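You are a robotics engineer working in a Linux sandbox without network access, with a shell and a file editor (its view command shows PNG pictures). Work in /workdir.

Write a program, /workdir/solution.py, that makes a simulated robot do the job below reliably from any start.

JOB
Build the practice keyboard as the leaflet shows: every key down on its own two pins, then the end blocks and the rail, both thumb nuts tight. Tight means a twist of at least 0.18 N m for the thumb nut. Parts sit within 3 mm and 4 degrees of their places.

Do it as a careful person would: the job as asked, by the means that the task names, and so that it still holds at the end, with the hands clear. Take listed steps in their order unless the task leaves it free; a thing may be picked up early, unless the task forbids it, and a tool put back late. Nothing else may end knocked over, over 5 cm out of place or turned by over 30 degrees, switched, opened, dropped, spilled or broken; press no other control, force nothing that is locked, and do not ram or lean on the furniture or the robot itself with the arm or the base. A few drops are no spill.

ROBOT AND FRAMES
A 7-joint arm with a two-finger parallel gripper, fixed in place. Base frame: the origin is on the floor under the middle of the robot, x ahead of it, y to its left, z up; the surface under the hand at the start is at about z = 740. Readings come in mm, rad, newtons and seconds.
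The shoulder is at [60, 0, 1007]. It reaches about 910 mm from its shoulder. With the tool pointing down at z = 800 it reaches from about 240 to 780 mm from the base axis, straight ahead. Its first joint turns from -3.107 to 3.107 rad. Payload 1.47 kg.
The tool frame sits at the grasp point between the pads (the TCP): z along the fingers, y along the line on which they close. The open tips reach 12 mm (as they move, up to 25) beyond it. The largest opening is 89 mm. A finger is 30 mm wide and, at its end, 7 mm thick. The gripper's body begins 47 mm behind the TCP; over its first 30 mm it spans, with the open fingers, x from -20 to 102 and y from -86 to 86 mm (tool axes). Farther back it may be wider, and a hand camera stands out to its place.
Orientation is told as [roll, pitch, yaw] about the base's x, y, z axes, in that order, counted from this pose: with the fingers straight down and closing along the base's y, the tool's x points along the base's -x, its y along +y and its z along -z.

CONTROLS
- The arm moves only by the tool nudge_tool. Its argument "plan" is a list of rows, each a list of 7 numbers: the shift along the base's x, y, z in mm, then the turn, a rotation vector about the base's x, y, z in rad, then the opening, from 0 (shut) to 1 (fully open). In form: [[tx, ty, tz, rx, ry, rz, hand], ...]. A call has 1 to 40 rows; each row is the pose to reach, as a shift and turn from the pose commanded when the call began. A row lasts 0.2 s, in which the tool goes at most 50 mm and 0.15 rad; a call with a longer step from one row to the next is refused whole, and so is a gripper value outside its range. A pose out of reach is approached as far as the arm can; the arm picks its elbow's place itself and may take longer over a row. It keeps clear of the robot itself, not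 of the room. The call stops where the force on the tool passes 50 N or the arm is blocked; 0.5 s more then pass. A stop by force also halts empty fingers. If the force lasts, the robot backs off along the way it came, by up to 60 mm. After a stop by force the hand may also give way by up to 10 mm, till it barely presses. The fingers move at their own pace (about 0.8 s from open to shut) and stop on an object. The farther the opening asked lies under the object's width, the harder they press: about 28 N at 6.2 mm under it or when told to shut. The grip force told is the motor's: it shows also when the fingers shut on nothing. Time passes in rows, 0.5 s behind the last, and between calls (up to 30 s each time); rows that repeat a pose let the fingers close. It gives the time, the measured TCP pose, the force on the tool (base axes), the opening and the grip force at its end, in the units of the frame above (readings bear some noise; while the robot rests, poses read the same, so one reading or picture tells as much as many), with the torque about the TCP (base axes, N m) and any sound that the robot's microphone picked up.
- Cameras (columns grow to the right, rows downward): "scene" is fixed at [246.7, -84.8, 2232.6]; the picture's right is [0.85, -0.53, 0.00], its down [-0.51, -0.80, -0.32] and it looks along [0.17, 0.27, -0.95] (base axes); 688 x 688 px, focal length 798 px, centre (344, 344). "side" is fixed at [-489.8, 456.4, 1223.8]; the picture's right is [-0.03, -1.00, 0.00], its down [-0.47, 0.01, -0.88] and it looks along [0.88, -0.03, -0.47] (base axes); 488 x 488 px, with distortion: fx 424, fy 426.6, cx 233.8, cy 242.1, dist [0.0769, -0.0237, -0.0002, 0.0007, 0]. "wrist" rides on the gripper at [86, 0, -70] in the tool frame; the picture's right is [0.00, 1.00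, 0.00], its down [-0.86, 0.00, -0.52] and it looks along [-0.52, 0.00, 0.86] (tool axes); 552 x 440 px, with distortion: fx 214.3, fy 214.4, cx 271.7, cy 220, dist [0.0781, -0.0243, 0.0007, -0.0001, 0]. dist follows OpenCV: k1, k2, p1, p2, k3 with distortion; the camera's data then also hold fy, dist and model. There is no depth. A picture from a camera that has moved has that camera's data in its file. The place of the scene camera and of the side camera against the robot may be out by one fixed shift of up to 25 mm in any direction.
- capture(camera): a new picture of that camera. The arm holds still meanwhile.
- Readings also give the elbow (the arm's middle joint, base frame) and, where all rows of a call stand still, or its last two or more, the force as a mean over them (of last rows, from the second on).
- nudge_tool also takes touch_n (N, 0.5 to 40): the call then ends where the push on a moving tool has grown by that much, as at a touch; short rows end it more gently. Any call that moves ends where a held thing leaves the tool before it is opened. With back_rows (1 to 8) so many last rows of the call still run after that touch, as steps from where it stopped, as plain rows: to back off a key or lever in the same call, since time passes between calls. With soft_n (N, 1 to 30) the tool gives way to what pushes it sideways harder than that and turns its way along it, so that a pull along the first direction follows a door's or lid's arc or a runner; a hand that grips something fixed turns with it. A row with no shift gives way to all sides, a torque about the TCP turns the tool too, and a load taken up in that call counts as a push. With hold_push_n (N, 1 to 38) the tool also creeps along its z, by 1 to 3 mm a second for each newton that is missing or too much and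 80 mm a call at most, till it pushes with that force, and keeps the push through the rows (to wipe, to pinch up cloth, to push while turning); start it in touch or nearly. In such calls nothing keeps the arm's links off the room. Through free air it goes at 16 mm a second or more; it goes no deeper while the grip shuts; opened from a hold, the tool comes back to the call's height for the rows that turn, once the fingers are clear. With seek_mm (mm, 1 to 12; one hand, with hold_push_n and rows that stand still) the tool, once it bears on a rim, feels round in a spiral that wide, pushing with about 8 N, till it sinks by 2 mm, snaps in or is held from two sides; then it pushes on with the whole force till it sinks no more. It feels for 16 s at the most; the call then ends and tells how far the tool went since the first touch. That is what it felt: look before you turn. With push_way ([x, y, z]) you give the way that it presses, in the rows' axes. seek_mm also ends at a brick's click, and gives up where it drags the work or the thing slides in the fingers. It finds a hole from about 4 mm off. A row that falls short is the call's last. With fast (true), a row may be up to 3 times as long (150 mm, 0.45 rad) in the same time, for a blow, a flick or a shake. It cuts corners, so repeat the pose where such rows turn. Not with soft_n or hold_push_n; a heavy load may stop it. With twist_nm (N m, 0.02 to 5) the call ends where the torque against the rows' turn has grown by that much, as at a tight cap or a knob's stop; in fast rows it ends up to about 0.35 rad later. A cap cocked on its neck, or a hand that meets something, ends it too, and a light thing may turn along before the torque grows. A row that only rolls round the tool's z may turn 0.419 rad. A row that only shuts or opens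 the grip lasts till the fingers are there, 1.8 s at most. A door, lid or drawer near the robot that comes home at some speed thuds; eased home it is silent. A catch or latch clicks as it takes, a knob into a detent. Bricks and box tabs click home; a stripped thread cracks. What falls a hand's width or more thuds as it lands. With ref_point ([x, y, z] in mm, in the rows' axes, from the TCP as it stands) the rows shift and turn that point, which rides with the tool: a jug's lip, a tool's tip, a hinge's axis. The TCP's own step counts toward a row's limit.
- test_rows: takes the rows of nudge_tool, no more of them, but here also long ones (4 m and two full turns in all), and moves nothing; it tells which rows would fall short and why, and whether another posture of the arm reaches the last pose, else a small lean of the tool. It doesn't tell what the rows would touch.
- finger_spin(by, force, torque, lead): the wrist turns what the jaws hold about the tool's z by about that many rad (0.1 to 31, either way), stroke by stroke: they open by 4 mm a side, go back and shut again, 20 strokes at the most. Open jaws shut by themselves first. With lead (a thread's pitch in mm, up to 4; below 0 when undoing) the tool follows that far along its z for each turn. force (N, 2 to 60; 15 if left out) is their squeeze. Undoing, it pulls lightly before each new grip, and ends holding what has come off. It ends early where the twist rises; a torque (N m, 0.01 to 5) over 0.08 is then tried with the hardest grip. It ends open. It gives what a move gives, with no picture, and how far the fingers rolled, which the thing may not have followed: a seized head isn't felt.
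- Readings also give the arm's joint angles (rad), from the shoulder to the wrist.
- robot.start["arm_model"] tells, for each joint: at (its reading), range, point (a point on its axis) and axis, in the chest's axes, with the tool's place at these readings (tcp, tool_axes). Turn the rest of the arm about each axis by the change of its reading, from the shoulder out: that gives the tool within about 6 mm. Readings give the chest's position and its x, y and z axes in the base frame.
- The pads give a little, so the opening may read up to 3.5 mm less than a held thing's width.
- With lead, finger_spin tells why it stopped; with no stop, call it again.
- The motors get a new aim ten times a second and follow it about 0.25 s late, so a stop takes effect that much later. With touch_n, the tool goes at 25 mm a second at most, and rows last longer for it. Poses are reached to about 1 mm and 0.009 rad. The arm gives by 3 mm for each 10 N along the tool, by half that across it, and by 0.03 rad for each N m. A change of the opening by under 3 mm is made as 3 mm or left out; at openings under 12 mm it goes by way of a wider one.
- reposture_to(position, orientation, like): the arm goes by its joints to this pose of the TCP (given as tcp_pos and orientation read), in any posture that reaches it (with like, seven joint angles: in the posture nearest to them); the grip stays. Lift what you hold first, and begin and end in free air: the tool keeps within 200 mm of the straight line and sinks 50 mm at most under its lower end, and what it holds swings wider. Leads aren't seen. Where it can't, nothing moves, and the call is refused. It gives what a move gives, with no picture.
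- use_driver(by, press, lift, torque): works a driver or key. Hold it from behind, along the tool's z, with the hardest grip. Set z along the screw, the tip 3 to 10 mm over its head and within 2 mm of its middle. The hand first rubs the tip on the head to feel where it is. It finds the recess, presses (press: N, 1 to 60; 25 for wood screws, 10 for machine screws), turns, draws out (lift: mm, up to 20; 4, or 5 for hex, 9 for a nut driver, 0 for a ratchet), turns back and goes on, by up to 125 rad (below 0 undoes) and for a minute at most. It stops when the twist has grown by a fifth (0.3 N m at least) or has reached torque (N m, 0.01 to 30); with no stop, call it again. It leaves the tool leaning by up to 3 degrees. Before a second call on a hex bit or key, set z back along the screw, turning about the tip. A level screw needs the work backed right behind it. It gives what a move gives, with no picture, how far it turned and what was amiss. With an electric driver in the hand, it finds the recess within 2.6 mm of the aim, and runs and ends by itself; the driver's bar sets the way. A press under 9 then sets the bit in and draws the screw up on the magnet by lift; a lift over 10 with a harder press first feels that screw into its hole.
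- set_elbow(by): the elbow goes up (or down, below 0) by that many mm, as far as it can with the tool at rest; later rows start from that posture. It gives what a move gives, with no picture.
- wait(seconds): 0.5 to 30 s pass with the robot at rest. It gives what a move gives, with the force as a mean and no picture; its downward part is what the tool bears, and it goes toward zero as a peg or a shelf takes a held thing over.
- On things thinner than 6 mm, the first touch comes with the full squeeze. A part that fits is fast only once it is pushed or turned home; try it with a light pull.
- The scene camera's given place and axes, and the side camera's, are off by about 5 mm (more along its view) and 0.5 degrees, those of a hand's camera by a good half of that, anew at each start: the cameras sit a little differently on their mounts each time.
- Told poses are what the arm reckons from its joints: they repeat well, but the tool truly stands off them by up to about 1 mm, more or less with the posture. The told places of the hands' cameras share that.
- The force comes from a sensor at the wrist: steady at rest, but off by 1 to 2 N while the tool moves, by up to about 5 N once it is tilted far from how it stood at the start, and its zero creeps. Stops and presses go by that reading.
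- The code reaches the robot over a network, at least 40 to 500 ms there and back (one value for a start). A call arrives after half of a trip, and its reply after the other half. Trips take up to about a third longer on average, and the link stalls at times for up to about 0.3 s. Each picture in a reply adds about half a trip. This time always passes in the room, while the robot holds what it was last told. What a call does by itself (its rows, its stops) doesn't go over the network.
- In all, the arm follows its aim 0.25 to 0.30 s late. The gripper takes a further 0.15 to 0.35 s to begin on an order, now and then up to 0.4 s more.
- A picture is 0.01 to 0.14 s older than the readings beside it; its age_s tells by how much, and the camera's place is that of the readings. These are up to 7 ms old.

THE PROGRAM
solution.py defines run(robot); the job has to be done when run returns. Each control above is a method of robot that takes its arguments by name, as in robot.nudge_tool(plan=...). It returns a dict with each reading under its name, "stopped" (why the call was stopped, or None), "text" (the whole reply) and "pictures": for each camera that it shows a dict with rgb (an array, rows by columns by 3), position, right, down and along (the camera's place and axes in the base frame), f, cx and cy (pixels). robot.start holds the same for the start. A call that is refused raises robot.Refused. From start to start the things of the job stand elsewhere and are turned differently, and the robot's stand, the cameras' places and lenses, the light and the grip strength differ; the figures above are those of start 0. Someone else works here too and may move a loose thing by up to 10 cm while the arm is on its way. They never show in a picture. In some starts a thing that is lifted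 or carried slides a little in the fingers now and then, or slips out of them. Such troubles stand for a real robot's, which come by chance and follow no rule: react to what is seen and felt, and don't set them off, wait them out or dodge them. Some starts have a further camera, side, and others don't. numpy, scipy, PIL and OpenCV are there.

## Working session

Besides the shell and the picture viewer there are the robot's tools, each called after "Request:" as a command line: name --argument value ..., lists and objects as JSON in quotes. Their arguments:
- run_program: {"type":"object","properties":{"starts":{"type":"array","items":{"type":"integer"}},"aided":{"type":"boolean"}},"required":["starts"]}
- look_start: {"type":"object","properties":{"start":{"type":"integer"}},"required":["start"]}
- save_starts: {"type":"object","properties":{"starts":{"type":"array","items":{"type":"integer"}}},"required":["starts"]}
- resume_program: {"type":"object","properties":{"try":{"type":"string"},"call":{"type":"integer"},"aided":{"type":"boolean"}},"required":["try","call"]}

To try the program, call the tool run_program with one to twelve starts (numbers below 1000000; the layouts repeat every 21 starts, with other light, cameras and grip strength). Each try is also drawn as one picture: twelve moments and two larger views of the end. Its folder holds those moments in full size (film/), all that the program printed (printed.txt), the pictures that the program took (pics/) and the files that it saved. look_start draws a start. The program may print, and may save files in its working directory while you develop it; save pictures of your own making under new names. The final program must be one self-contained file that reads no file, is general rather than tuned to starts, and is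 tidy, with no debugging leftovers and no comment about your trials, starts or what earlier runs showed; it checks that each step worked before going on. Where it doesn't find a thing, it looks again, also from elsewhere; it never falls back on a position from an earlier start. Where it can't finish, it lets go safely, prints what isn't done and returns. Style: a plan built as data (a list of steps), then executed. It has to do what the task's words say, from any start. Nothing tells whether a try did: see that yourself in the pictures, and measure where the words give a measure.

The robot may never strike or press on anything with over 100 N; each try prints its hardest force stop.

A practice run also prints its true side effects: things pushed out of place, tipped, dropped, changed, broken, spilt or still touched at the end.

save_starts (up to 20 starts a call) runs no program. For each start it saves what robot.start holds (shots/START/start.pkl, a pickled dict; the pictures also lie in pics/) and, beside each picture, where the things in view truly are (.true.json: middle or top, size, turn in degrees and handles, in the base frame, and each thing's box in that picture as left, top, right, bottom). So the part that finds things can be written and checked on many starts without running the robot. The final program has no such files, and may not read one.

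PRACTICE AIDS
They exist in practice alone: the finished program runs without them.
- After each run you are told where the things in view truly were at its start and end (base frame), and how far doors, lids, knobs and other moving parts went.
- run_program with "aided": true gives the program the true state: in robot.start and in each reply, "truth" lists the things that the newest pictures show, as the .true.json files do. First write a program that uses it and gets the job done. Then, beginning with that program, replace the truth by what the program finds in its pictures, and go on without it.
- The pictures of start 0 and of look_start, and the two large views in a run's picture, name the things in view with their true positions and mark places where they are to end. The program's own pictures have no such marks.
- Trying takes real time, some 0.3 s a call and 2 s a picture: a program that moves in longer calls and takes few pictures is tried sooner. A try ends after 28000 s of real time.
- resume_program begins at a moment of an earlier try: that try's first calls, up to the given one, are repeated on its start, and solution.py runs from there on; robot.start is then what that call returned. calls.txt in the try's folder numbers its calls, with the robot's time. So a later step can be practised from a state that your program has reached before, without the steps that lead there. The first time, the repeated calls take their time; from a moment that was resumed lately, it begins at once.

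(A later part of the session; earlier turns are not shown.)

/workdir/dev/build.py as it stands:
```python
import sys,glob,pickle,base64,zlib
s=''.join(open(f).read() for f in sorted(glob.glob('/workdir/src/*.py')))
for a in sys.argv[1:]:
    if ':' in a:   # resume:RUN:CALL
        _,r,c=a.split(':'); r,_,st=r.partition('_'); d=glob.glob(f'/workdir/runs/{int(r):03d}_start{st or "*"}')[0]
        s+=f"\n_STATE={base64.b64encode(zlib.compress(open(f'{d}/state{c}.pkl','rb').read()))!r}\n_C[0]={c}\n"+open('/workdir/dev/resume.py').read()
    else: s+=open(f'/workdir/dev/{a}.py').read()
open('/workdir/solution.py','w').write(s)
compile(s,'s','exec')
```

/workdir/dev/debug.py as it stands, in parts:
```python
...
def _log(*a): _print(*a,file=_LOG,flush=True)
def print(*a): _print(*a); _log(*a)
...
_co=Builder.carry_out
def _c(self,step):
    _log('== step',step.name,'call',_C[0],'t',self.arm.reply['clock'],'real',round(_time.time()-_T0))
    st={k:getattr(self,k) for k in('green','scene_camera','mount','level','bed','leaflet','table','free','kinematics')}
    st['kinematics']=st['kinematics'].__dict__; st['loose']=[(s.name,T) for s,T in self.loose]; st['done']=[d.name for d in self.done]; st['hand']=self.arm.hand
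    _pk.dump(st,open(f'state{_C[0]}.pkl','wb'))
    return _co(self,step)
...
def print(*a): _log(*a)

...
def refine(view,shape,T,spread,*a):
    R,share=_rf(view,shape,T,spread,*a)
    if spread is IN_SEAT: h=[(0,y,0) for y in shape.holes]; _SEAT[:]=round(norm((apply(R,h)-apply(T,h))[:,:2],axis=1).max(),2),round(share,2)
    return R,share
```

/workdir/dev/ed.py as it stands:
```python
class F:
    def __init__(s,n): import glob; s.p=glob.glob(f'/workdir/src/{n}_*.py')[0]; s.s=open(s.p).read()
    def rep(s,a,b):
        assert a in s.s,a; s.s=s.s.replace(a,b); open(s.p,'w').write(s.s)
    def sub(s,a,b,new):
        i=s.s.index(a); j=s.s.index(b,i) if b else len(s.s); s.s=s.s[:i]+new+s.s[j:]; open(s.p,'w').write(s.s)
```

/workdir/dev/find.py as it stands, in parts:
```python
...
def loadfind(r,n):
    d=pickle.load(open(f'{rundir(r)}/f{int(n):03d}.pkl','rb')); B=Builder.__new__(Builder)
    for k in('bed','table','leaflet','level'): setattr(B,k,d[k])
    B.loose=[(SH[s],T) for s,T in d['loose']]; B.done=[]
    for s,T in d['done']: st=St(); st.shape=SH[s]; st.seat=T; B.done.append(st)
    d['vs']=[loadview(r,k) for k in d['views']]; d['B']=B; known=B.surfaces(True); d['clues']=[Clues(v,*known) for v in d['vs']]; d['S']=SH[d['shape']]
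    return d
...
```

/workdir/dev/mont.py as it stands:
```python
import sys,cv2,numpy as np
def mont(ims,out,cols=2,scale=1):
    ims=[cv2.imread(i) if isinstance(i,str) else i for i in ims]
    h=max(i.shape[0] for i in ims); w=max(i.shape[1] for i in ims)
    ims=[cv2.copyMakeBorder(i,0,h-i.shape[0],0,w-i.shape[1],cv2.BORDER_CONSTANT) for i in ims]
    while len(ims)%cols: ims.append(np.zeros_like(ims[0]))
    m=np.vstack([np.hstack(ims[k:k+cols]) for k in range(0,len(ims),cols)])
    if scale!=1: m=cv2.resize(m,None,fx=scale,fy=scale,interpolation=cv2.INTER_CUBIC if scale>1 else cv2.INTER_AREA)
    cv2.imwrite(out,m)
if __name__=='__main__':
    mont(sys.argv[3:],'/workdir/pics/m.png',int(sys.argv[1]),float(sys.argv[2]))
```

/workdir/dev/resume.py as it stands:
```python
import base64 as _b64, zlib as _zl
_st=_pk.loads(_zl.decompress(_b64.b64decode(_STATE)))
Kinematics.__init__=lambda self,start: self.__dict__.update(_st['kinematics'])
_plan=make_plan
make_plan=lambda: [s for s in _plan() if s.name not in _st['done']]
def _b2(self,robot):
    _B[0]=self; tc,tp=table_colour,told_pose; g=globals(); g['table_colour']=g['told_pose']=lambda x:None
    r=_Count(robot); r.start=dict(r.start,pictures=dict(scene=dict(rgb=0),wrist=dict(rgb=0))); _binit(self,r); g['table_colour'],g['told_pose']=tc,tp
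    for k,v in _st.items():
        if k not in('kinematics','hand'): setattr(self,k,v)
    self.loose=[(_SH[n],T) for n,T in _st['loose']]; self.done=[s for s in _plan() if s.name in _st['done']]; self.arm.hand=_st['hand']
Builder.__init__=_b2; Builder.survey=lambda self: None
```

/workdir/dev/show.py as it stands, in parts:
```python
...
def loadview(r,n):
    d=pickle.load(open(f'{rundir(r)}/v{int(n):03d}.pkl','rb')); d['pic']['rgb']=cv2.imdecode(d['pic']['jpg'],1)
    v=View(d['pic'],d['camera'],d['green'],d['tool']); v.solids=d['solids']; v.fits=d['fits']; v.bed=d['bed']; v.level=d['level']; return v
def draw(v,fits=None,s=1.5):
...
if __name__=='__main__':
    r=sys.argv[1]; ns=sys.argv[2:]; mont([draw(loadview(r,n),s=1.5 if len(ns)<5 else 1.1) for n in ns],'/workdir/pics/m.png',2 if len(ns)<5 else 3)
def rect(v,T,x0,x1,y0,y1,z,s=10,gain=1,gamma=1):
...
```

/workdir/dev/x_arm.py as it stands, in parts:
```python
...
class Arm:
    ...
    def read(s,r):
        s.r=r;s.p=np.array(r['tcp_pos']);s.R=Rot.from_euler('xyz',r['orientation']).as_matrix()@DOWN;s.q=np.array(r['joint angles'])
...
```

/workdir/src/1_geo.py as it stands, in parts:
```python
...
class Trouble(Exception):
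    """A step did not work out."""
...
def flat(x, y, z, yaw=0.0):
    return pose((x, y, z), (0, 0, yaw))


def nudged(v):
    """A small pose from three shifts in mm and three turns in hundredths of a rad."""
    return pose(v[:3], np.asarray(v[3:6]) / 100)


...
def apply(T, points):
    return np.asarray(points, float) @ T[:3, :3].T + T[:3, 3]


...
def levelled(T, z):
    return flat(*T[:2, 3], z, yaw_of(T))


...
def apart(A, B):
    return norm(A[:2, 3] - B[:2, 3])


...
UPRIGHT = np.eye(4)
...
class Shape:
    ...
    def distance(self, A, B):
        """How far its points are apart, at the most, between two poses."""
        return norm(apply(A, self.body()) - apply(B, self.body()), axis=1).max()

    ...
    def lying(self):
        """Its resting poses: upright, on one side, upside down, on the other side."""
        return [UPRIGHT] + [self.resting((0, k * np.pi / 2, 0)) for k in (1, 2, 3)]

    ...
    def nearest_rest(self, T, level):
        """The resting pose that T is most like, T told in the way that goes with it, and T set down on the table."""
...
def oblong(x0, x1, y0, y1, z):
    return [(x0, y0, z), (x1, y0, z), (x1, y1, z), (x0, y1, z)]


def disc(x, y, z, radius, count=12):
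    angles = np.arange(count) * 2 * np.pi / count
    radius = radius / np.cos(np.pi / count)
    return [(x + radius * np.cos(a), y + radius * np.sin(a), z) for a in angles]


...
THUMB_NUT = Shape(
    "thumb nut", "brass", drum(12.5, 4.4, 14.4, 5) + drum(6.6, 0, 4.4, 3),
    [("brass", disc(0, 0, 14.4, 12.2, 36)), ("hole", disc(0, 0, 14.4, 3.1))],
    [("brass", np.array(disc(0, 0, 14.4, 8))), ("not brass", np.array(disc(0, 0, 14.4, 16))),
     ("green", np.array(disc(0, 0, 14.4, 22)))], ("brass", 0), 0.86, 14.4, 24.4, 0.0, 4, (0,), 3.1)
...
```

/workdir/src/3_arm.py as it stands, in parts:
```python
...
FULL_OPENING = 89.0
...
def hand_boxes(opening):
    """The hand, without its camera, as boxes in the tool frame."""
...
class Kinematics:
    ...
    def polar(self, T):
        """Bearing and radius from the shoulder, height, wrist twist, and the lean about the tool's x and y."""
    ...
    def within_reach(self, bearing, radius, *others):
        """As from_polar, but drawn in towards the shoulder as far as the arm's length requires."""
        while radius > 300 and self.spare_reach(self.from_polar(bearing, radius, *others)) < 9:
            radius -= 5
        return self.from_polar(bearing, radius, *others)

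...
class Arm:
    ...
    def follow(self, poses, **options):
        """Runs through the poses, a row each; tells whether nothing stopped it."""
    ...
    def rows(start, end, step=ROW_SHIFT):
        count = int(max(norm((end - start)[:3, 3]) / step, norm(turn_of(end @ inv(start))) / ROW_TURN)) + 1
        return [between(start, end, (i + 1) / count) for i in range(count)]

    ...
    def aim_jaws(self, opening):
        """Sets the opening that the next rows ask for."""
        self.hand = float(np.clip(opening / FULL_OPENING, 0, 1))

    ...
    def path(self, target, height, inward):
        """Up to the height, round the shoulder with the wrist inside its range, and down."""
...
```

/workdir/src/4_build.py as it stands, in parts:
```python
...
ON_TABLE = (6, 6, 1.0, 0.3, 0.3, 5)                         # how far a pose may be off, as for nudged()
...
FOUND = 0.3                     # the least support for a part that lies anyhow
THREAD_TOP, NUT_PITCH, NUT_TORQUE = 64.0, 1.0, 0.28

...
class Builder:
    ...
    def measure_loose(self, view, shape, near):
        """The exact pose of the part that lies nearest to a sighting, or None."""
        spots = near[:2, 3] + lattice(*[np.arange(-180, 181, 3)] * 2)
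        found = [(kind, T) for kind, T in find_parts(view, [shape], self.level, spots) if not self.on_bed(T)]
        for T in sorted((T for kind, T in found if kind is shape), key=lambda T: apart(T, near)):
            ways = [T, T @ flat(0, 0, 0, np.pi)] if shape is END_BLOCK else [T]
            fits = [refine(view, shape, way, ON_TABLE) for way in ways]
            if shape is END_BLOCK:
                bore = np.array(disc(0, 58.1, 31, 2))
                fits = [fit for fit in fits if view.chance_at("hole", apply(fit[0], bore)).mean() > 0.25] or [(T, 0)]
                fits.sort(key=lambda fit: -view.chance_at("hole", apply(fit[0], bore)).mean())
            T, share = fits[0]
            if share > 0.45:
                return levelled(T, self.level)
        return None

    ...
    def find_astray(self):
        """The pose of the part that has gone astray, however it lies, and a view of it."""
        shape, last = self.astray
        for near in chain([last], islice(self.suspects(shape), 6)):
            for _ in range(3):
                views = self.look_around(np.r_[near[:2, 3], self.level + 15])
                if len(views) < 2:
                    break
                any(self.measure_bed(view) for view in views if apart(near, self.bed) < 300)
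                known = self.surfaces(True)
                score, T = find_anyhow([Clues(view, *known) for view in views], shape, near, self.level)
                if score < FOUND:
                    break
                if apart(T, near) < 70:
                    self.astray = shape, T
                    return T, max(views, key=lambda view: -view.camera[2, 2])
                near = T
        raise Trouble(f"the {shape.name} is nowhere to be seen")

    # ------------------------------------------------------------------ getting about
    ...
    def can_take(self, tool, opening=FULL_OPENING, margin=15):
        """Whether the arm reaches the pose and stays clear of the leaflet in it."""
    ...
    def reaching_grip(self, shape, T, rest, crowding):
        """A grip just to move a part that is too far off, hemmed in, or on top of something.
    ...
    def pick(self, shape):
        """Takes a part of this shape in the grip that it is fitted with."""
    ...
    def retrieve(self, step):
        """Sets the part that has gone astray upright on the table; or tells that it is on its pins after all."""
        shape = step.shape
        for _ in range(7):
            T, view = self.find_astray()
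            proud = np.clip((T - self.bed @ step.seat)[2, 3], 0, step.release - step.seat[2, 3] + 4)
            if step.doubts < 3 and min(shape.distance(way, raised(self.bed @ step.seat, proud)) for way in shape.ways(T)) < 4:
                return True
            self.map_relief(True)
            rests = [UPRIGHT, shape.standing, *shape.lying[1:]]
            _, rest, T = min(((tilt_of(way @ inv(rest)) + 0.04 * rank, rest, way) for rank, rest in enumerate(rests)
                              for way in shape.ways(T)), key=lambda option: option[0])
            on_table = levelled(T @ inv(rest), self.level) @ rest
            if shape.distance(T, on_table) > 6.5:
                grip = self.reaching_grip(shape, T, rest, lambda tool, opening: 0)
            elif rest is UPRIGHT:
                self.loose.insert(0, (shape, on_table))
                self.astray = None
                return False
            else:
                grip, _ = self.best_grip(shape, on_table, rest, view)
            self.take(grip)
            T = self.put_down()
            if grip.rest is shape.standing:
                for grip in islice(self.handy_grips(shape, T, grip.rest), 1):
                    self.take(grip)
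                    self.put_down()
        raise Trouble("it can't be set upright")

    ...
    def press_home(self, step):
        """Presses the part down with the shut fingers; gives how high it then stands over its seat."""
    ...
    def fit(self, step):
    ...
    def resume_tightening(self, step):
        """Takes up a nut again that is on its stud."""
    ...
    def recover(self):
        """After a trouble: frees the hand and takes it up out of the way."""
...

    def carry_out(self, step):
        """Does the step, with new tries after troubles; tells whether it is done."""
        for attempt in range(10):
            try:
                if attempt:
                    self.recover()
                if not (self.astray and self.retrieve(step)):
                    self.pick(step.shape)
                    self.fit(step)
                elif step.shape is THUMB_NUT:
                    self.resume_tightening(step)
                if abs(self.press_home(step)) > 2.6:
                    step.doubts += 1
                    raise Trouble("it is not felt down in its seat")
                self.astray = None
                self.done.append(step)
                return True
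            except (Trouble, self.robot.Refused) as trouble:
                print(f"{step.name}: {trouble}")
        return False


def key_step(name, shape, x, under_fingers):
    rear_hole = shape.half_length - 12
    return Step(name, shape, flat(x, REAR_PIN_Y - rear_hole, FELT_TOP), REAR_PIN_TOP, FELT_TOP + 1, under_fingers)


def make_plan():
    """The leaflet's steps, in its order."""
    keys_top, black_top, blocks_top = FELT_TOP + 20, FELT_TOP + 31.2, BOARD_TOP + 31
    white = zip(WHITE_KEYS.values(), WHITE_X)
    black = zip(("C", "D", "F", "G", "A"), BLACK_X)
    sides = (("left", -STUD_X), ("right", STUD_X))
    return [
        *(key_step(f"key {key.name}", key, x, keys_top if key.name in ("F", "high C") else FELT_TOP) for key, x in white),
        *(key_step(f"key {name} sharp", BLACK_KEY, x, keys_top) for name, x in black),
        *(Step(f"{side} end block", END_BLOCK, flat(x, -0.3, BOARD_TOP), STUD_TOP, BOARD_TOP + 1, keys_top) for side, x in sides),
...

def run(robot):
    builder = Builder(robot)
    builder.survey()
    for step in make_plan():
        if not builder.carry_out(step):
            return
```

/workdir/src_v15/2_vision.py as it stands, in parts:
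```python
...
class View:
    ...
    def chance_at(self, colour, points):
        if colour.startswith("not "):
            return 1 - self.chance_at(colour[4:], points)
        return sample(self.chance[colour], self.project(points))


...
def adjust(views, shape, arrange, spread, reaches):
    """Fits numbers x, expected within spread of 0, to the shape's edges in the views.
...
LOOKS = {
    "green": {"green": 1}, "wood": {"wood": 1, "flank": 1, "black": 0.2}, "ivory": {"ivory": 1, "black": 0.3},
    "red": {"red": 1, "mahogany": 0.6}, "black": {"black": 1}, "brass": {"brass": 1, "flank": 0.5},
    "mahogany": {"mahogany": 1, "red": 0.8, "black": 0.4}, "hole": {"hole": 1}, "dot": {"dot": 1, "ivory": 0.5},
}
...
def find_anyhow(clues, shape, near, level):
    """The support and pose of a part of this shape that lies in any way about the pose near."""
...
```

View /workdir/pics/m2.png

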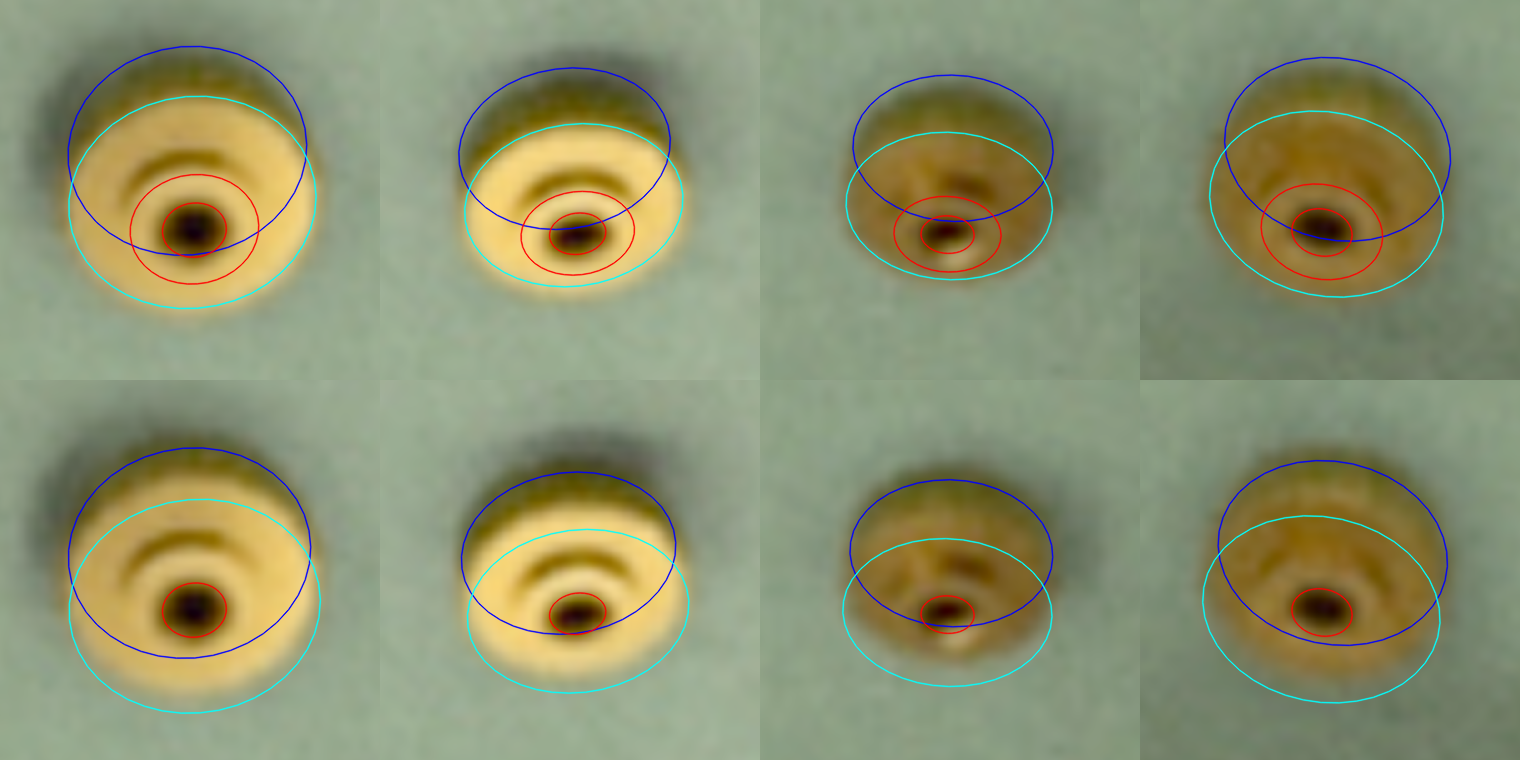

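```bash
cd /workdir && cat > /tmp/e.py <<'EOF'
import sys; sys.path.insert(0,'/workdir/dev')
from ed import F
f=F(1)
f.rep('''    rim: np.ndarray = field(init=False)
''','''    other_faces: dict = None    # of a part of one colour: what faces up in its other lying poses
    rim: np.ndarray = field(init=False)
''')
f.rep('''END_BLOCK = Shape(
''','''BLOCK_PROFILE = [(-95, 0), (95, 0), (95, 31), (-80, 31), (-95, 22.5)]
END_BLOCK = Shape(
''')
f.rep('''(58.1, -55), 3.4, foot=1)''','''(58.1, -55), 3.4, foot=1,
    other_faces={1: [("mahogany", [(-14.8, y, z) for y, z in BLOCK_PROFILE[::-1]])],
                 2: [("mahogany", oblong(-14.8, 14.8, -95, 95, 0)[::-1]),
                     ("hole", disc(0, 58.1, 0, 3.6)[::-1]), ("hole", disc(0, -55, 0, 3.4)[::-1])],
                 3: [("mahogany", [(14.8, y, z) for y, z in BLOCK_PROFILE])]})''')
f.rep('''0.0, 4, (0,), 3.1)''','''0.0, 4, (0,), 3.1,
    other_faces={2: [("brass", disc(0, 0, 4.4, 12.2, 36)[::-1]), ("hole", disc(0, 0, 0, 3.1)[::-1])]})''')
f=F(2)
f.s+='''

def tell_way_up(views, shape, T, level):
    """The pose of a part of one colour that lies on the table about T, by the edges of its upper face."""
    x, y, _ = apply(T, (0, 0, shape.height / 2))
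    fits = []
    for (k, faces), turn in product({0: shape.faces, **shape.other_faces}.items(), (0, np.pi)):
        place = flat(x, y, level, np.arctan2(-T[0, 1], T[1, 1]) + turn)
        fits.append(adjust(views, Shape(shape.name, shape.stuff, shape.boxes, faces),
                           lambda v: place @ nudged(v) @ shape.lying[k], (4, 4, 0.3, 0.1, 0.1, 3), (6, 4, 2.5, 1.5, 1.5)))
    return max(fits, key=lambda fit: fit[2])[0]
'''
f.rep('XXXX','') if 0 else open(f.p,'w').write(f.s)
EOF
python3 /tmp/e.py; cat > /tmp/t1.py <<'EOF'
import sys,time; sys.path.insert(0,'/workdir/dev')
import show; from find import *
_a=show.adjust
def adj(*a):
    r=_a(*a); P=r[0]; print('    ',np.round(P[2,:3]).astype(int),round(np.degrees(np.arctan2(P[1,1],P[0,1]))),np.round(P[:3,3],1),round(r[2],3)); return r
show.adjust=adj
for n in (15,41,48,55):
    d=loadfind('15',n); S=d['S']; t=time.time(); sc,T=find_anyhow(d['clues'],S,d['near'],d['level']); print(n,S.name,round(sc,2),np.round(T[:3,3]),np.round(T[2,:3],2),time.time()-t)
    P=tell_way_up(d['vs'],S,T,d['level']); print('  ->',np.round(P[2,:3],2),np.round(P[:3,3],1),time.time()-t)
EOF
python3 /tmp/t1.py
```

```text
15 thumb nut 2.39 [591.  72. 755.] [ 0.01 -0.02 -1.  ] 6.566118955612183
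     [0 0 1] 7 [590.8  72.8 738.7] 0.422
     [0 0 1] -173 [590.8  72.8 738.7] 0.422
     [ 0  0 -1] 7 [591.   72.5 753.6] 0.932
     [ 0  0 -1] -173 [591.   72.5 753.6] 0.932
  -> [-0. -0. -1.] [591.   72.5 753.6] 6.942185163497925
41 end block 1.86 [572. -95. 755.] [ 1.   -0.   -0.02] 7.479649305343628
     [0 0 1] -10 [575.  -79.7 738.8] 0.685
     [0 0 1] 170 [576.4 -79.8 738.9] 0.644
     [-1  0  0] -10 [577.9 -64.  754.6] 0.797
     [-1  0  0] 170 [573.6 -94.8 754.7] 0.809
     [ 0  0 -1] -10 [575.8 -79.8 769.8] 0.672
     [ 0  0 -1] 170 [575.2 -79.7 769.7] 0.67
     [1 0 0] -10 [573.6 -94.8 754.7] 0.855
     [1 0 0] 170 [577.9 -64.1 754.6] 0.792
  -> [ 1. -0. -0.] [573.6 -94.8 754.7] 8.327709197998047
48 end block 1.93 [586. -65. 754.] [1.   0.   0.07] 7.342909812927246
     [0 0 1] 170 [583.8 -80.2 738.6] 0.669
     [0 0 1] -10 [583.6 -80.2 738.7] 0.613
     [-1  0  0] 170 [581.3 -95.3 754.4] 0.865
     [-1  0  0] -10 [586.5 -64.8 754.4] 0.853
     [ 0  0 -1] 170 [583.9 -80.  769.3] 0.718
     [ 0  0 -1] -10 [583.8 -80.  769.3] 0.726
     [1 0 0] 170 [586.3 -64.7 754.4] 0.956
     [1 0 0] -10 [581.1 -95.3 754.4] 0.863
  -> [1. 0. 0.] [586.3 -64.7 754.4] 8.131710529327393
55 end block 1.93 [579. -95. 754.] [ 1.   -0.    0.05] 6.704665184020996
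     [0 0 1] -10 [582.1 -80.1 738.6] 0.625
     [0 0 1] 170 [582.7 -80.2 738.6] 0.642
     [-1  0  0] -10 [585.  -64.6 754.4] 0.708
     [-1  0  0] 170 [579.8 -95.1 754.4] 0.738
     [ 0  0 -1] -10 [582.6 -80.2 769.5] 0.655
     [ 0  0 -1] 170 [582.4 -80.2 769.5] 0.683
     [1 0 0] -10 [580.  -95.2 754.5] 0.826
     [1 0 0] 170 [585.5 -64.8 754.4] 0.784
  -> [ 1. -0. -0.] [580.  -95.2 754.5] 7.5109405517578125
```

```bash
cd /workdir && cat > /tmp/t2.py <<'EOF'
import sys,time; sys.path.insert(0,'/workdir/dev')
from find import *
d=loadfind('15',41); out=[]
for c in d['clues'][:2]:
    im=c.view.image.astype(np.uint8)[:,:,::-1].copy(); m=(c.gain==0).all(0); im[m]=im[m]//2+np.uint8([100,0,0]); out.append(im)
    out.append(cv2.applyColorMap(np.clip(128+50*c.gain[list(LOOKS).index('mahogany')],0,255).astype(np.uint8),cv2.COLORMAP_JET))
mont(out,'/workdir/pics/m.png',2)
EOF
python3 /tmp/t2.py
```

```text
(no output)
```

View /workdir/pics/m.png

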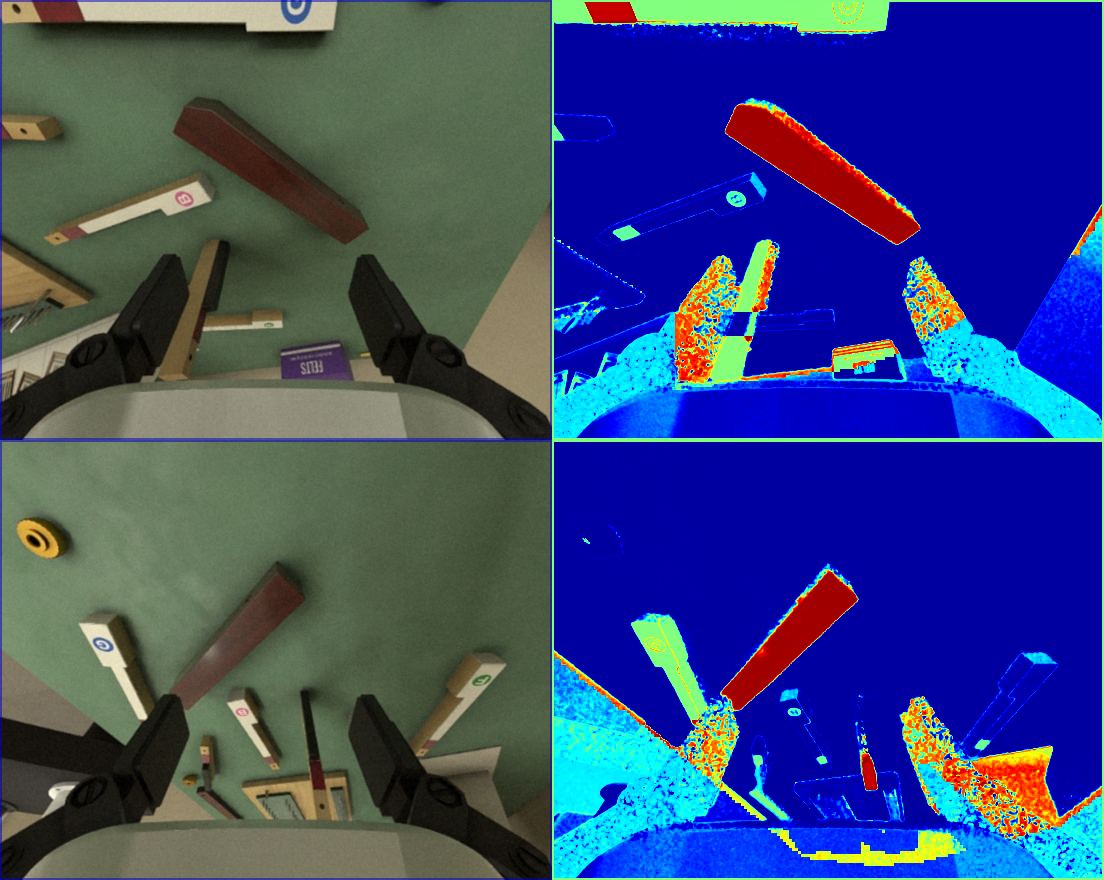

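```bash
cd /workdir && cat > /tmp/e.py <<'EOF'
import sys; sys.path.insert(0,'/workdir/dev')
from ed import F
s=open('/workdir/dev/show.py').read()
s=s.replace("v.solids=d['solids'];","v.solids=d['solids'] or ([(d['tool'],hand_boxes(d['opening']))] if d['tool'] is not None else []);")
open('/workdir/dev/show.py','w').write(s)
f=F(4)
f.rep('''                if apart(T, near) < 70:
                    self.astray = shape, T
''','''                if apart(T, near) < 70:
                    rest, T, down = shape.nearest_rest(T, self.level)
                    if shape.other_faces and rest is not shape.standing and shape.distance(T, down) < ASKEW:
                        T = tell_way_up(views, shape, T, self.level)
                    self.astray = shape, T
''')
f.sub('''            rests = [UPRIGHT, shape.standing, *shape.lying[1:]]''','''                grip = self.reaching_grip(shape, T, rest, lambda''','''            rest, T, on_table = shape.nearest_rest(T, self.level)
            if shape.distance(T, on_table) > ASKEW:
''')
f.rep('''THREAD_TOP, NUT''','''ASKEW = 6.5                     # a part that is farther from a resting pose lies on top of something
THREAD_TOP, NUT''')
f.sub('''            ways = [T, T @ flat(0, 0, 0, np.pi)] if shape is END_BLOCK else [T]''','''            if share > 0.45:
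                return levelled(T, self.level)''','''            ways = [T, T @ flat(0, 0, 0, np.pi)] if shape is END_BLOCK else [T]
            fits = [refine(view, shape, way, ON_TABLE) for way in ways]
            T, share = fits[0]
            if shape is END_BLOCK:
                holes = [view.chance_at("hole", apply(fit, disc(0, 57, 31, 2))).mean() for fit, _ in fits]
                T, share = fits[np.argmax(holes)]
                share *= max(holes) > max(0.25, 2 * min(holes))
''')
f.sub('''def run(robot):''',None,'''def run(robot):
    plan, builder = make_plan(), Builder(robot)
    if builder.persist("survey", builder.survey):
        for step in plan:
            if not builder.persist(step.name, lambda: builder.carry_out(step)):
                break
    builder.withdraw()
    left = [step.name for step in plan if step not in builder.done]
    print("Not done: " + ", ".join(left) if left else "The keyboard is built.")
''')
f.sub('''    def carry_out(self, step):''','''def key_step(''','''    def carry_out(self, step):
        """Fits a part, or goes on with the one that has gone astray, and checks by touch that it is down."""
        if not (self.astray and self.retrieve(step)):
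            self.pick(step.shape)
            self.fit(step)
        elif step.shape is THUMB_NUT:
            self.resume_tightening(step)
        if abs(self.press_home(step)) > 2.6:
            step.doubts += 1
            raise Trouble("it is not felt down in its seat")
        self.astray = None
        self.done.append(step)

    def persist(self, name, job):
        """Does the job, with new tries after troubles; tells whether it is done."""
        for attempt in range(12):
            try:
                if attempt:
                    self.recover()
                job()
                return True
            except (Trouble, self.robot.Refused) as trouble:
                print(f"{name}: {trouble}")
        return False

    def withdraw(self):
        """Puts down what may still be in the hand, and leaves the hand open and high over the work."""
        if self.persist("withdrawal", self.recover):
            self.arm.aim_jaws(FULL_OPENING)
            high = self.kinematics.polar(self.arm.aim)
            high[2] = max(high[2], self.skyline + 130)
            if self.can_take(self.kinematics.within_reach(*high)):
                self.arm.follow(self.arm.rows(self.arm.aim, self.kinematics.within_reach(*high)))


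''')
s=open('/workdir/dev/debug.py').read()
s=s.replace('''def _c(self,step):
    _log(''','''_LAST=[None]
def _c(self,step):
    if _LAST[0] is step: return _co(self,step)
    _LAST[0]=step
    _log(''')
open('/workdir/dev/debug.py','w').write(s)
EOF
python3 /tmp/e.py && python3 dev/build.py debug && echo ok
```

```text
ok
```

Request:
run_program --starts '[18,3,7]'

```text
start 18: the program ran to its end; ended at 1473 s after 626 calls; force stops 0; side effects: none; picture: runs/016_start18/film.png
truly, at the start (base frame, mm): key bed middle [475.0, 0.0, 776.0], turned -90.0 degrees; red dot piano key middle [398.0, 293.0, 750.0], turned -179.0 degrees; orange dot piano key middle [518.0, -279.0, 750.0], turned 9.0 degrees; yellow dot piano key middle [349.0, -289.0, 750.0], turned -7.0 degrees; green dot piano key middle [638.0, 318.0, 750.0], turned -8.0 degrees; blue dot piano key middle [269.0, 307.0, 750.0], turned -12.0 degrees; purple dot piano key middle [425.0, -276.0, 750.0], turned 8.0 degrees; pink dot piano key middle [449.0, 281.0, 750.0], turned -177.0 degrees; wide red dot piano key middle [591.0, -285.0, 750.0], turned -7.0 degrees; black piano key middle [346.0, 259.0, 755.0], turned 11.0 degrees; black piano key middle [562.0, 336.0, 755.0], turned 158.0 degrees; black piano key middle [281.0, -216.0, 755.0], turned -2.0 degrees; black piano key middle [590.0, -519.0, 755.0], turned -110.0 degrees; black piano key middle [501.0, -156.0, 755.0], turned -89.0 degrees; end block middle [469.0, 478.0, 755.0], turned 103.0 degrees; end block middle [520.0, -426.0, 755.0], turned -94.0 degrees
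truly, at the end (base frame, mm): key bed middle [474.0, 0.0, 776.0], turned -90.0 degrees; red dot piano key middle [475.0, 82.0, 772.0], turned -90.0 degrees; orange dot piano key middle [475.0, 58.0, 772.0], turned -90.0 degrees; yellow dot piano key middle [475.0, 35.0, 772.0], turned -90.0 degrees; green dot piano key middle [474.0, 12.0, 772.0], turned -91.0 degrees; blue dot piano key middle [474.0, -12.0, 772.0], turned -91.0 degrees; purple dot piano key middle [474.0, -35.0, 772.0], turned -90.0 degrees; pink dot piano key middle [474.0, -59.0, 772.0], turned -91.0 degrees; wide red dot piano key middle [474.0, -82.0, 772.0], turned -90.0 degrees; black piano key middle [501.0, 45.0, 777.0], turned -91.0 degrees; black piano key middle [501.0, -24.0, 777.0], turned -90.0 degrees; black piano key middle [500.0, 3.0, 777.0], turned -90.0 degrees; black piano key middle [500.0, -51.0, 777.0], turned -90.0 degrees; black piano key middle [501.0, 73.0, 777.0], turned -90.0 degrees; end block middle [473.0, -110.0, 770.0], turned -91.0 degrees; end block middle [475.0, 110.0, 770.0], turned -90.0 degrees

start 3: the program ran to its end; ended at 1642 s after 699 calls; force stops 0; side effects: none; picture: runs/016_start3/film.png
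truly, at the start (base frame, mm): key bed middle [428.0, 345.0, 776.0], turned -52.0 degrees; red dot piano key middle [142.0, 491.0, 750.0], turned -135.0 degrees; orange dot piano key middle [611.0, 148.0, 750.0], turned 51.0 degrees; yellow dot piano key middle [519.0, 27.0, 750.0], turned 55.0 degrees; green dot piano key middle [258.0, 696.0, 750.0], turned 141.0 degrees; blue dot piano key middle [70.0, 384.0, 750.0], turned -140.0 degrees; purple dot piano key middle [547.0, 87.0, 750.0], turned 49.0 degrees; pink dot piano key middle [195.0, 521.0, 750.0], turned -134.0 degrees; wide red dot piano key middle [709.0, 239.0, 750.0], turned 40.0 degrees; black piano key middle [120.0, 442.0, 755.0], turned -125.0 degrees; black piano key middle [342.0, 582.0, 755.0], turned 62.0 degrees; black piano key middle [429.0, 13.0, 755.0], turned 45.0 degrees; black piano key middle [649.0, 203.0, 755.0], turned 61.0 degrees; black piano key middle [554.0, 143.0, 755.0], turned 45.0 degrees; end block middle [84.0, 706.0, 755.0], turned -161.0 degrees; end block middle [731.0, -30.0, 755.0], turned -154.0 degrees
truly, at the end (base frame, mm): key bed middle [427.0, 345.0, 776.0], turned -52.0 degrees; red dot piano key middle [377.0, 410.0, 772.0], turned -53.0 degrees; orange dot piano key middle [391.0, 392.0, 772.0], turned -53.0 degrees; yellow dot piano key middle [406.0, 373.0, 772.0], turned -53.0 degrees; green dot piano key middle [420.0, 355.0, 772.0], turned -53.0 degrees; blue dot piano key middle [434.0, 336.0, 772.0], turned -53.0 degrees; purple dot piano key middle [449.0, 317.0, 772.0], turned -53.0 degrees; pink dot piano key middle [463.0, 299.0, 772.0], turned -52.0 degrees; wide red dot piano key middle [478.0, 280.0, 772.0], turned -52.0 degrees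; black piano key middle [462.0, 342.0, 777.0], turned -53.0 degrees; black piano key middle [421.0, 397.0, 777.0], turned -52.0 degrees; black piano key middle [478.0, 321.0, 777.0], turned -53.0 degrees; black piano key middle [446.0, 364.0, 777.0], turned -52.0 degrees; black piano key middle [403.0, 419.0, 777.0], turned -52.0 degrees; end block middle [361.0, 433.0, 770.0], turned -52.0 degrees; end block middle [494.0, 257.0, 770.0], turned -53.0 degrees

start 7: the program ran to its end; ended at 1455 s after 649 calls; force stops 0; side effects: none; picture: runs/016_start7/film.png
truly, at the start (base frame, mm): key bed middle [460.0, 56.0, 776.0], turned -87.0 degrees; red dot piano key middle [395.0, 332.0, 750.0], turned 178.0 degrees; orange dot piano key middle [495.0, -223.0, 750.0], turned -1.0 degrees; yellow dot piano key middle [333.0, -233.0, 750.0], turned 1.0 degrees; green dot piano key middle [679.0, 326.0, 750.0], turned -103.0 degrees; blue dot piano key middle [279.0, 392.0, 750.0], turned -177.0 degrees; purple dot piano key middle [399.0, -197.0, 750.0], turned 6.0 degrees; pink dot piano key middle [473.0, 304.0, 750.0], turned 163.0 degrees; wide red dot piano key middle [561.0, -372.0, 750.0], turned -97.0 degrees; black piano key middle [354.0, 279.0, 755.0], turned 175.0 degrees; black piano key middle [630.0, 204.0, 755.0], turned -177.0 degrees; black piano key middle [261.0, -233.0, 755.0], turned 0.0 degrees; black piano key middle [627.0, -118.0, 755.0], turned -29.0 degrees; black piano key middle [451.0, -201.0, 755.0], turned -5.0 degrees; end block middle [478.0, 530.0, 755.0], turned -129.0 degrees; end block middle [602.0, -470.0, 755.0], turned 116.0 degrees
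truly, at the end (base frame, mm): key bed middle [459.0, 56.0, 776.0], turned -87.0 degrees; red dot piano key middle [455.0, 138.0, 772.0], turned -87.0 degrees; orange dot piano key middle [456.0, 115.0, 772.0], turned -87.0 degrees; yellow dot piano key middle [457.0, 92.0, 772.0], turned -87.0 degrees; green dot piano key middle [458.0, 68.0, 772.0], turned -87.0 degrees; blue dot piano key middle [459.0, 44.0, 772.0], turned -87.0 degrees; purple dot piano key middle [461.0, 21.0, 772.0], turned -87.0 degrees; pink dot piano key middle [462.0, -3.0, 772.0], turned -87.0 degrees; wide red dot piano key middle [462.0, -26.0, 772.0], turned -87.0 degrees; black piano key middle [485.0, 61.0, 777.0], turned -87.0 degrees; black piano key middle [482.0, 130.0, 777.0], turned -87.0 degrees; black piano key middle [488.0, 7.0, 777.0], turned -87.0 degrees; black piano key middle [483.0, 102.0, 777.0], turned -87.0 degrees; black piano key middle [486.0, 34.0, 777.0], turned -87.0 degrees; end block middle [454.0, 166.0, 770.0], turned -87.0 degrees; end block middle [465.0, -54.0, 770.0], turned -88.0 degrees
```

```bash
cd /workdir && python3 dev/rep.py 16 | cut -c1-900; tail -n 2 runs/016_start*/log.txt | cut -c1-200
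```

```text
## 016_start18

  : reposture | reposture
  key E@74: 24 sightings | 25 sightings
  key G@133: reached 25.9 k0 | reached 25.5 k1 | reached 25.6 k2 | reached 45.7 k3 | reached 25.1 k4
  key high C@236: TROUBLE ('it is no longer where it was seen',) 453.6 call 241
  key C sharp@270: SLID [-0.1, -0.5, -6.9] [-0.056, 0.0, -0.003] opening 10.4 view 79 | reached 28.9 k0 | reached 29.3 k1 | reached 46.8 k2 | reached 46.8 k3 | reached 28.4 k4 | reached 47.7 k5 | reached 44.4 k6 | SLID [0.0, 1.0, -3.4] [0.049, 0.0, 0.004] opening 10.4 view 88 | reached 22.8 k7
  key G sharp@388: SLID [-0.1, -0.7, -3.3] [-0.034, -0.0, -0.002] opening 10.8 view 108
  key A sharp@414: 112 sightings | 113 sightings | 114 sightings | 115 sightings | 116 sightings | 117 sightings | 118 sightings | 119 sightings | 120 sightings | 121 sightings | 122 sightings | 123 sightings | 124 sightings | ! 836.5 call 456 [feel_to, put_down] row 20: touch [ 570.7 -274.3  768.2] 
  left end block@483: SLID [0.1, -0.2, -3.2] [-0.007, -0.002, -0.001] opening 30.0 view 141
  right end block@510: SLID [-0.0, 1.6, 0.0] [0.0, 0.0, 0.0] opening 30.0 view 149
  rail@538: SLID [-0.0, 0.4, -3.0] [0.034, -0.0, -0.007] opening 22.0 view 153
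  left thumb nut@564: ! 1130.7 call 582 [fit, carry_out]  [fingers rolled: 18.5, strokes: 7] [532.9 110.  830.9]  | ! 1192.2 call 583 [fit, carry_out]  [fingers rolled: 15.708, strokes: 6] [533.8 110.8 828.1]  | ! 1227.6 call 584 [fit, carry_out] the twist at the wrist rose to the torque asked for [fingers rolled: 3.84, strokes: 4] [532.4 1 | ! 1239.9 call 585 [fit, carry_out] the twist at the wrist rose to the torque asked for [fingers rolled: 0.017, strokes: 2] [532.6 
  right thumb nut@593: ! 1346.5 call 612 [fit, carry_out]  [fingers rolled: 18.5, strokes: 7] [ 531.2 -110.4  830. ]  | ! 1408.0 call 613 [fit, carry_out]  [fingers rolled: 15.708, strokes: 6] [ 531.3 -110.4  828.1]  | ! 1441.6 call 614 [fit, carry_out] the twist at the wrist rose to the torque asked for [fingers rolled: 3.7, strokes: 4] [ 532.2 - | ! 1454.4 call 615 [fit, carry_out] the twist at the wrist rose to the torque asked for [fingers rolled: 0.017, strokes: 2] [ 532.4
  seats 18 max miss 1.38 min share 0.68 proud -0.4 0.5  last == step right thumb nut call 593 t 1254.4 real 1197
## 016_start3

  key F@96: ! 221.1 call 113 [feel_to, put_down] row 21: touch [  2.9 678.4 767.8] 
  key G@141: ! 285.3 call 151 [move, take] row 5: the held thing left the tool [ 70.7 384.1 874.7]  | TROUBLE ('a move was stopped: stopped in row 5: the held thing left the tool; the commanded pose is now the me | NOTE found 44 G 2.14 [55.0, 374.0, 0.0] up [-0.01, -0.0, 1.0] yaw -58 s 6 | SLID [0.1, 1.7, 0.0] [0.0, 0.0, -0.0] opening 11.9 view 50 | ! 350.7 call 178 [feel_to, put_down] row 20: touch [-49.2 599.6 767.2]  | reposture
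  key high C@261: ! 523.3 call 271 [move, take] row 5: the held thing left the tool [709.7 239.1 872.5]  | TROUBLE ('a move was stopped: stopped in row 5: the held thing left the tool; the commanded pose is now the me | reposture | NOTE found 76 high C 2.38 [713.0, 249.0, -0.0] up [0.04, -0.0, 1.0] yaw 125 s 7
  key C sharp@313: SLID [-0.2, 1.3, 2.0] [0.027, 0.001, -0.001] opening 11.9 view 89
  key F sharp@367: SLID [-0.5, 1.8, 2.1] [0.031, 0.001, -0.005] opening 11.9 view 104
  key G sharp@393: reached 43.4 k0 | reached 27.6 k1
  left end block@452: ! 873.9 call 466 [travel, hover] row 7: the held thing left the tool [heard: thud] [641.8 194.5 876.4]  | TROUBLE ('the way was cut short: stopped in row 7: the held thing left the tool; the commanded pose is now the | NOTE found 127 end block 1.89 [695.0, 133.0, 0.0] up [0.01, -0.0, 1.0] yaw -47 s 7 | NOTE found 131 end block 2.0 [695.0, 134.0, -1.0] up [0.0, -0.0, 1.0] yaw -47 s 8 | TROUBLE ('it is no longer where it was seen',) 932.2 call 489 | reposture | ! 988.5 call 514 [feel_to, put_down] row 20: touch [ 15.3 677.4 767.2] 
  right end block@543: 151 sightings | ! 1088.1 call 571 [feel_to, put_down] row 19: touch [391.2  95.8 767.8]  | SLID [0.0, -1.5, -4.0] [-0.042, 0.0, 0.0] opening 29.9 view 165 | SLID [-0.5, 0.7, 2.5] [-0.001, -0.001, -0.001] opening 29.9 view 167
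  left thumb nut@627: ! 1284.5 call 645 [fit, carry_out]  [fingers rolled: 19.024, strokes: 7] [405.8 468.  829.6]  | ! 1345.8 call 646 [fit, carry_out]  [fingers rolled: 15.533, strokes: 6] [406.2 468.2 827.8]  | ! 1381.4 call 647 [fit, carry_out] the twist at the wrist rose to the torque asked for [fingers rolled: 4.747, strokes: 4] [406.3  | ! 1393.9 call 648 [fit, carry_out] the twist at the wrist rose to the torque asked for [fingers rolled: 0.017, strokes: 2] [405.7 
  right thumb nut@656: 188 find_bed | ! 1513.5 call 685 [fit, carry_out]  [fingers rolled: 19.024, strokes: 7] [540.2 293.4 829.6]  | ! 1575.4 call 686 [fit, carry_out]  [fingers rolled: 15.708, strokes: 6] [540.2 293.5 827.5]  | ! 1611.4 call 687 [fit, carry_out] the twist at the wrist rose to the torque asked for [fingers rolled: 3.84, strokes: 4] [540.  2 | ! 1623.9 call 688 [fit, carry_out] the twist at the wrist rose to the torque asked for [fingers rolled: 0.017, strokes: 2] [540.1 
  seats 18 max miss 1.38 min share 0.62 proud -0.5 0.6  last == step right thumb nut call 656 t 1408.8 real 1303
## 016_start7

  : reposture
  key G@116: TROUBLE ('it is no longer where it was seen',) 211.4 call 121
  key high C@206: 60 sightings
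  key G sharp@313: reached 43.2 k0 | reached 27.7 k1
  left end block@370: ! 642.1 call 384 [travel, hover] row 11: the held thing left the tool [heard: thud] [455.3 192.2 875.9]  | TROUBLE ('the way was cut short: stopped in row 11: the held thing left the tool; the commanded pose is now th | NOTE found 108 end block 1.84 [493.0, 250.0, 1.0] up [-0.0, 0.0, 1.0] yaw -9 s 7 | reached 70.9 k0 | reached 71.1 k1 | SLID [0.0, -4.4, 1.0] [0.009, -0.001, -0.0] opening 30.0 view 118 | reached 22.3 k2
  right end block@434: ! 769.4 call 451 [feel_to, put_down] row 20: touch [ 644.2 -399.6  766.6]  | ! 790.4 call 465 [travel, hover] row 8: the held thing left the tool [ 507.9 -110.4  875.8]  | TROUBLE ('the way was cut short: stopped in row 8: the held thing left the tool; the commanded pose is now the | NOTE found 129 end block 1.94 [561.0, -175.0, 2.0] up [0.09, -0.01, 1.0] yaw 158 s 7 | NOTE found 133 end block 2.03 [556.0, -176.0, 1.0] up [0.02, 0.0, 1.0] yaw -22 s 8
  rail@511: ! 904.7 call 521 [move, take] row 4: the held thing left the tool [ 2.950e+02 -4.000e-01  8.401e+02]  | TROUBLE ('a move was stopped: stopped in row 4: the held thing left the tool; the commanded pose is now the me | NOTE found 146 rail 2.46 [283.0, 17.0, 13.0] up [0.2, 0.0, -0.98] yaw -84 s 8 | ! 980.9 call 556 [feel_to, put_down] row 21: touch [577.9 496.8 767. ] 
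  left thumb nut@587: ! 1116.1 call 606 [fit, carry_out]  [fingers rolled: 18.5, strokes: 7] [510.7 170.4 830.3]  | ! 1178.0 call 607 [fit, carry_out]  [fingers rolled: 15.708, strokes: 6] [510.5 170.6 828.9]  | ! 1213.2 call 608 [fit, carry_out] the twist at the wrist rose to the torque asked for [fingers rolled: 3.875, strokes: 4] [510.7  | ! 1225.5 call 609 [fit, carry_out] the twist at the wrist rose to the torque asked for [fingers rolled: 0.017, strokes: 2] [510.8 
  right thumb nut@617: ! 1329.7 call 635 [fit, carry_out]  [fingers rolled: 19.024, strokes: 7] [522.6 -50.6 829. ]  | ! 1391.2 call 636 [fit, carry_out]  [fingers rolled: 15.708, strokes: 6] [522.1 -51.1 826.3]  | ! 1424.4 call 637 [fit, carry_out] the twist at the wrist rose to the torque asked for [fingers rolled: 3.194, strokes: 4] [521.9  | ! 1437.0 call 638 [fit, carry_out] the twist at the wrist rose to the torque asked for [fingers rolled: 0.017, strokes: 2] [522.  
  seats 18 max miss 1.06 min share 0.69 proud 0.5 1.2  last == step right thumb nut call 617 t 1239.4 real 1197
==> runs/016_start18/log.txt <==
   seat right thumb nut 1.16 0.98 -0.1
The keyboard is built.

==> runs/016_start3/log.txt <==
   seat right thumb nut 1.05 0.94 0.5
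The keyboard is built.

==> runs/016_start7/log.txt <==
   seat right thumb nut 0.85 0.98 1.0
The keyboard is built.
```

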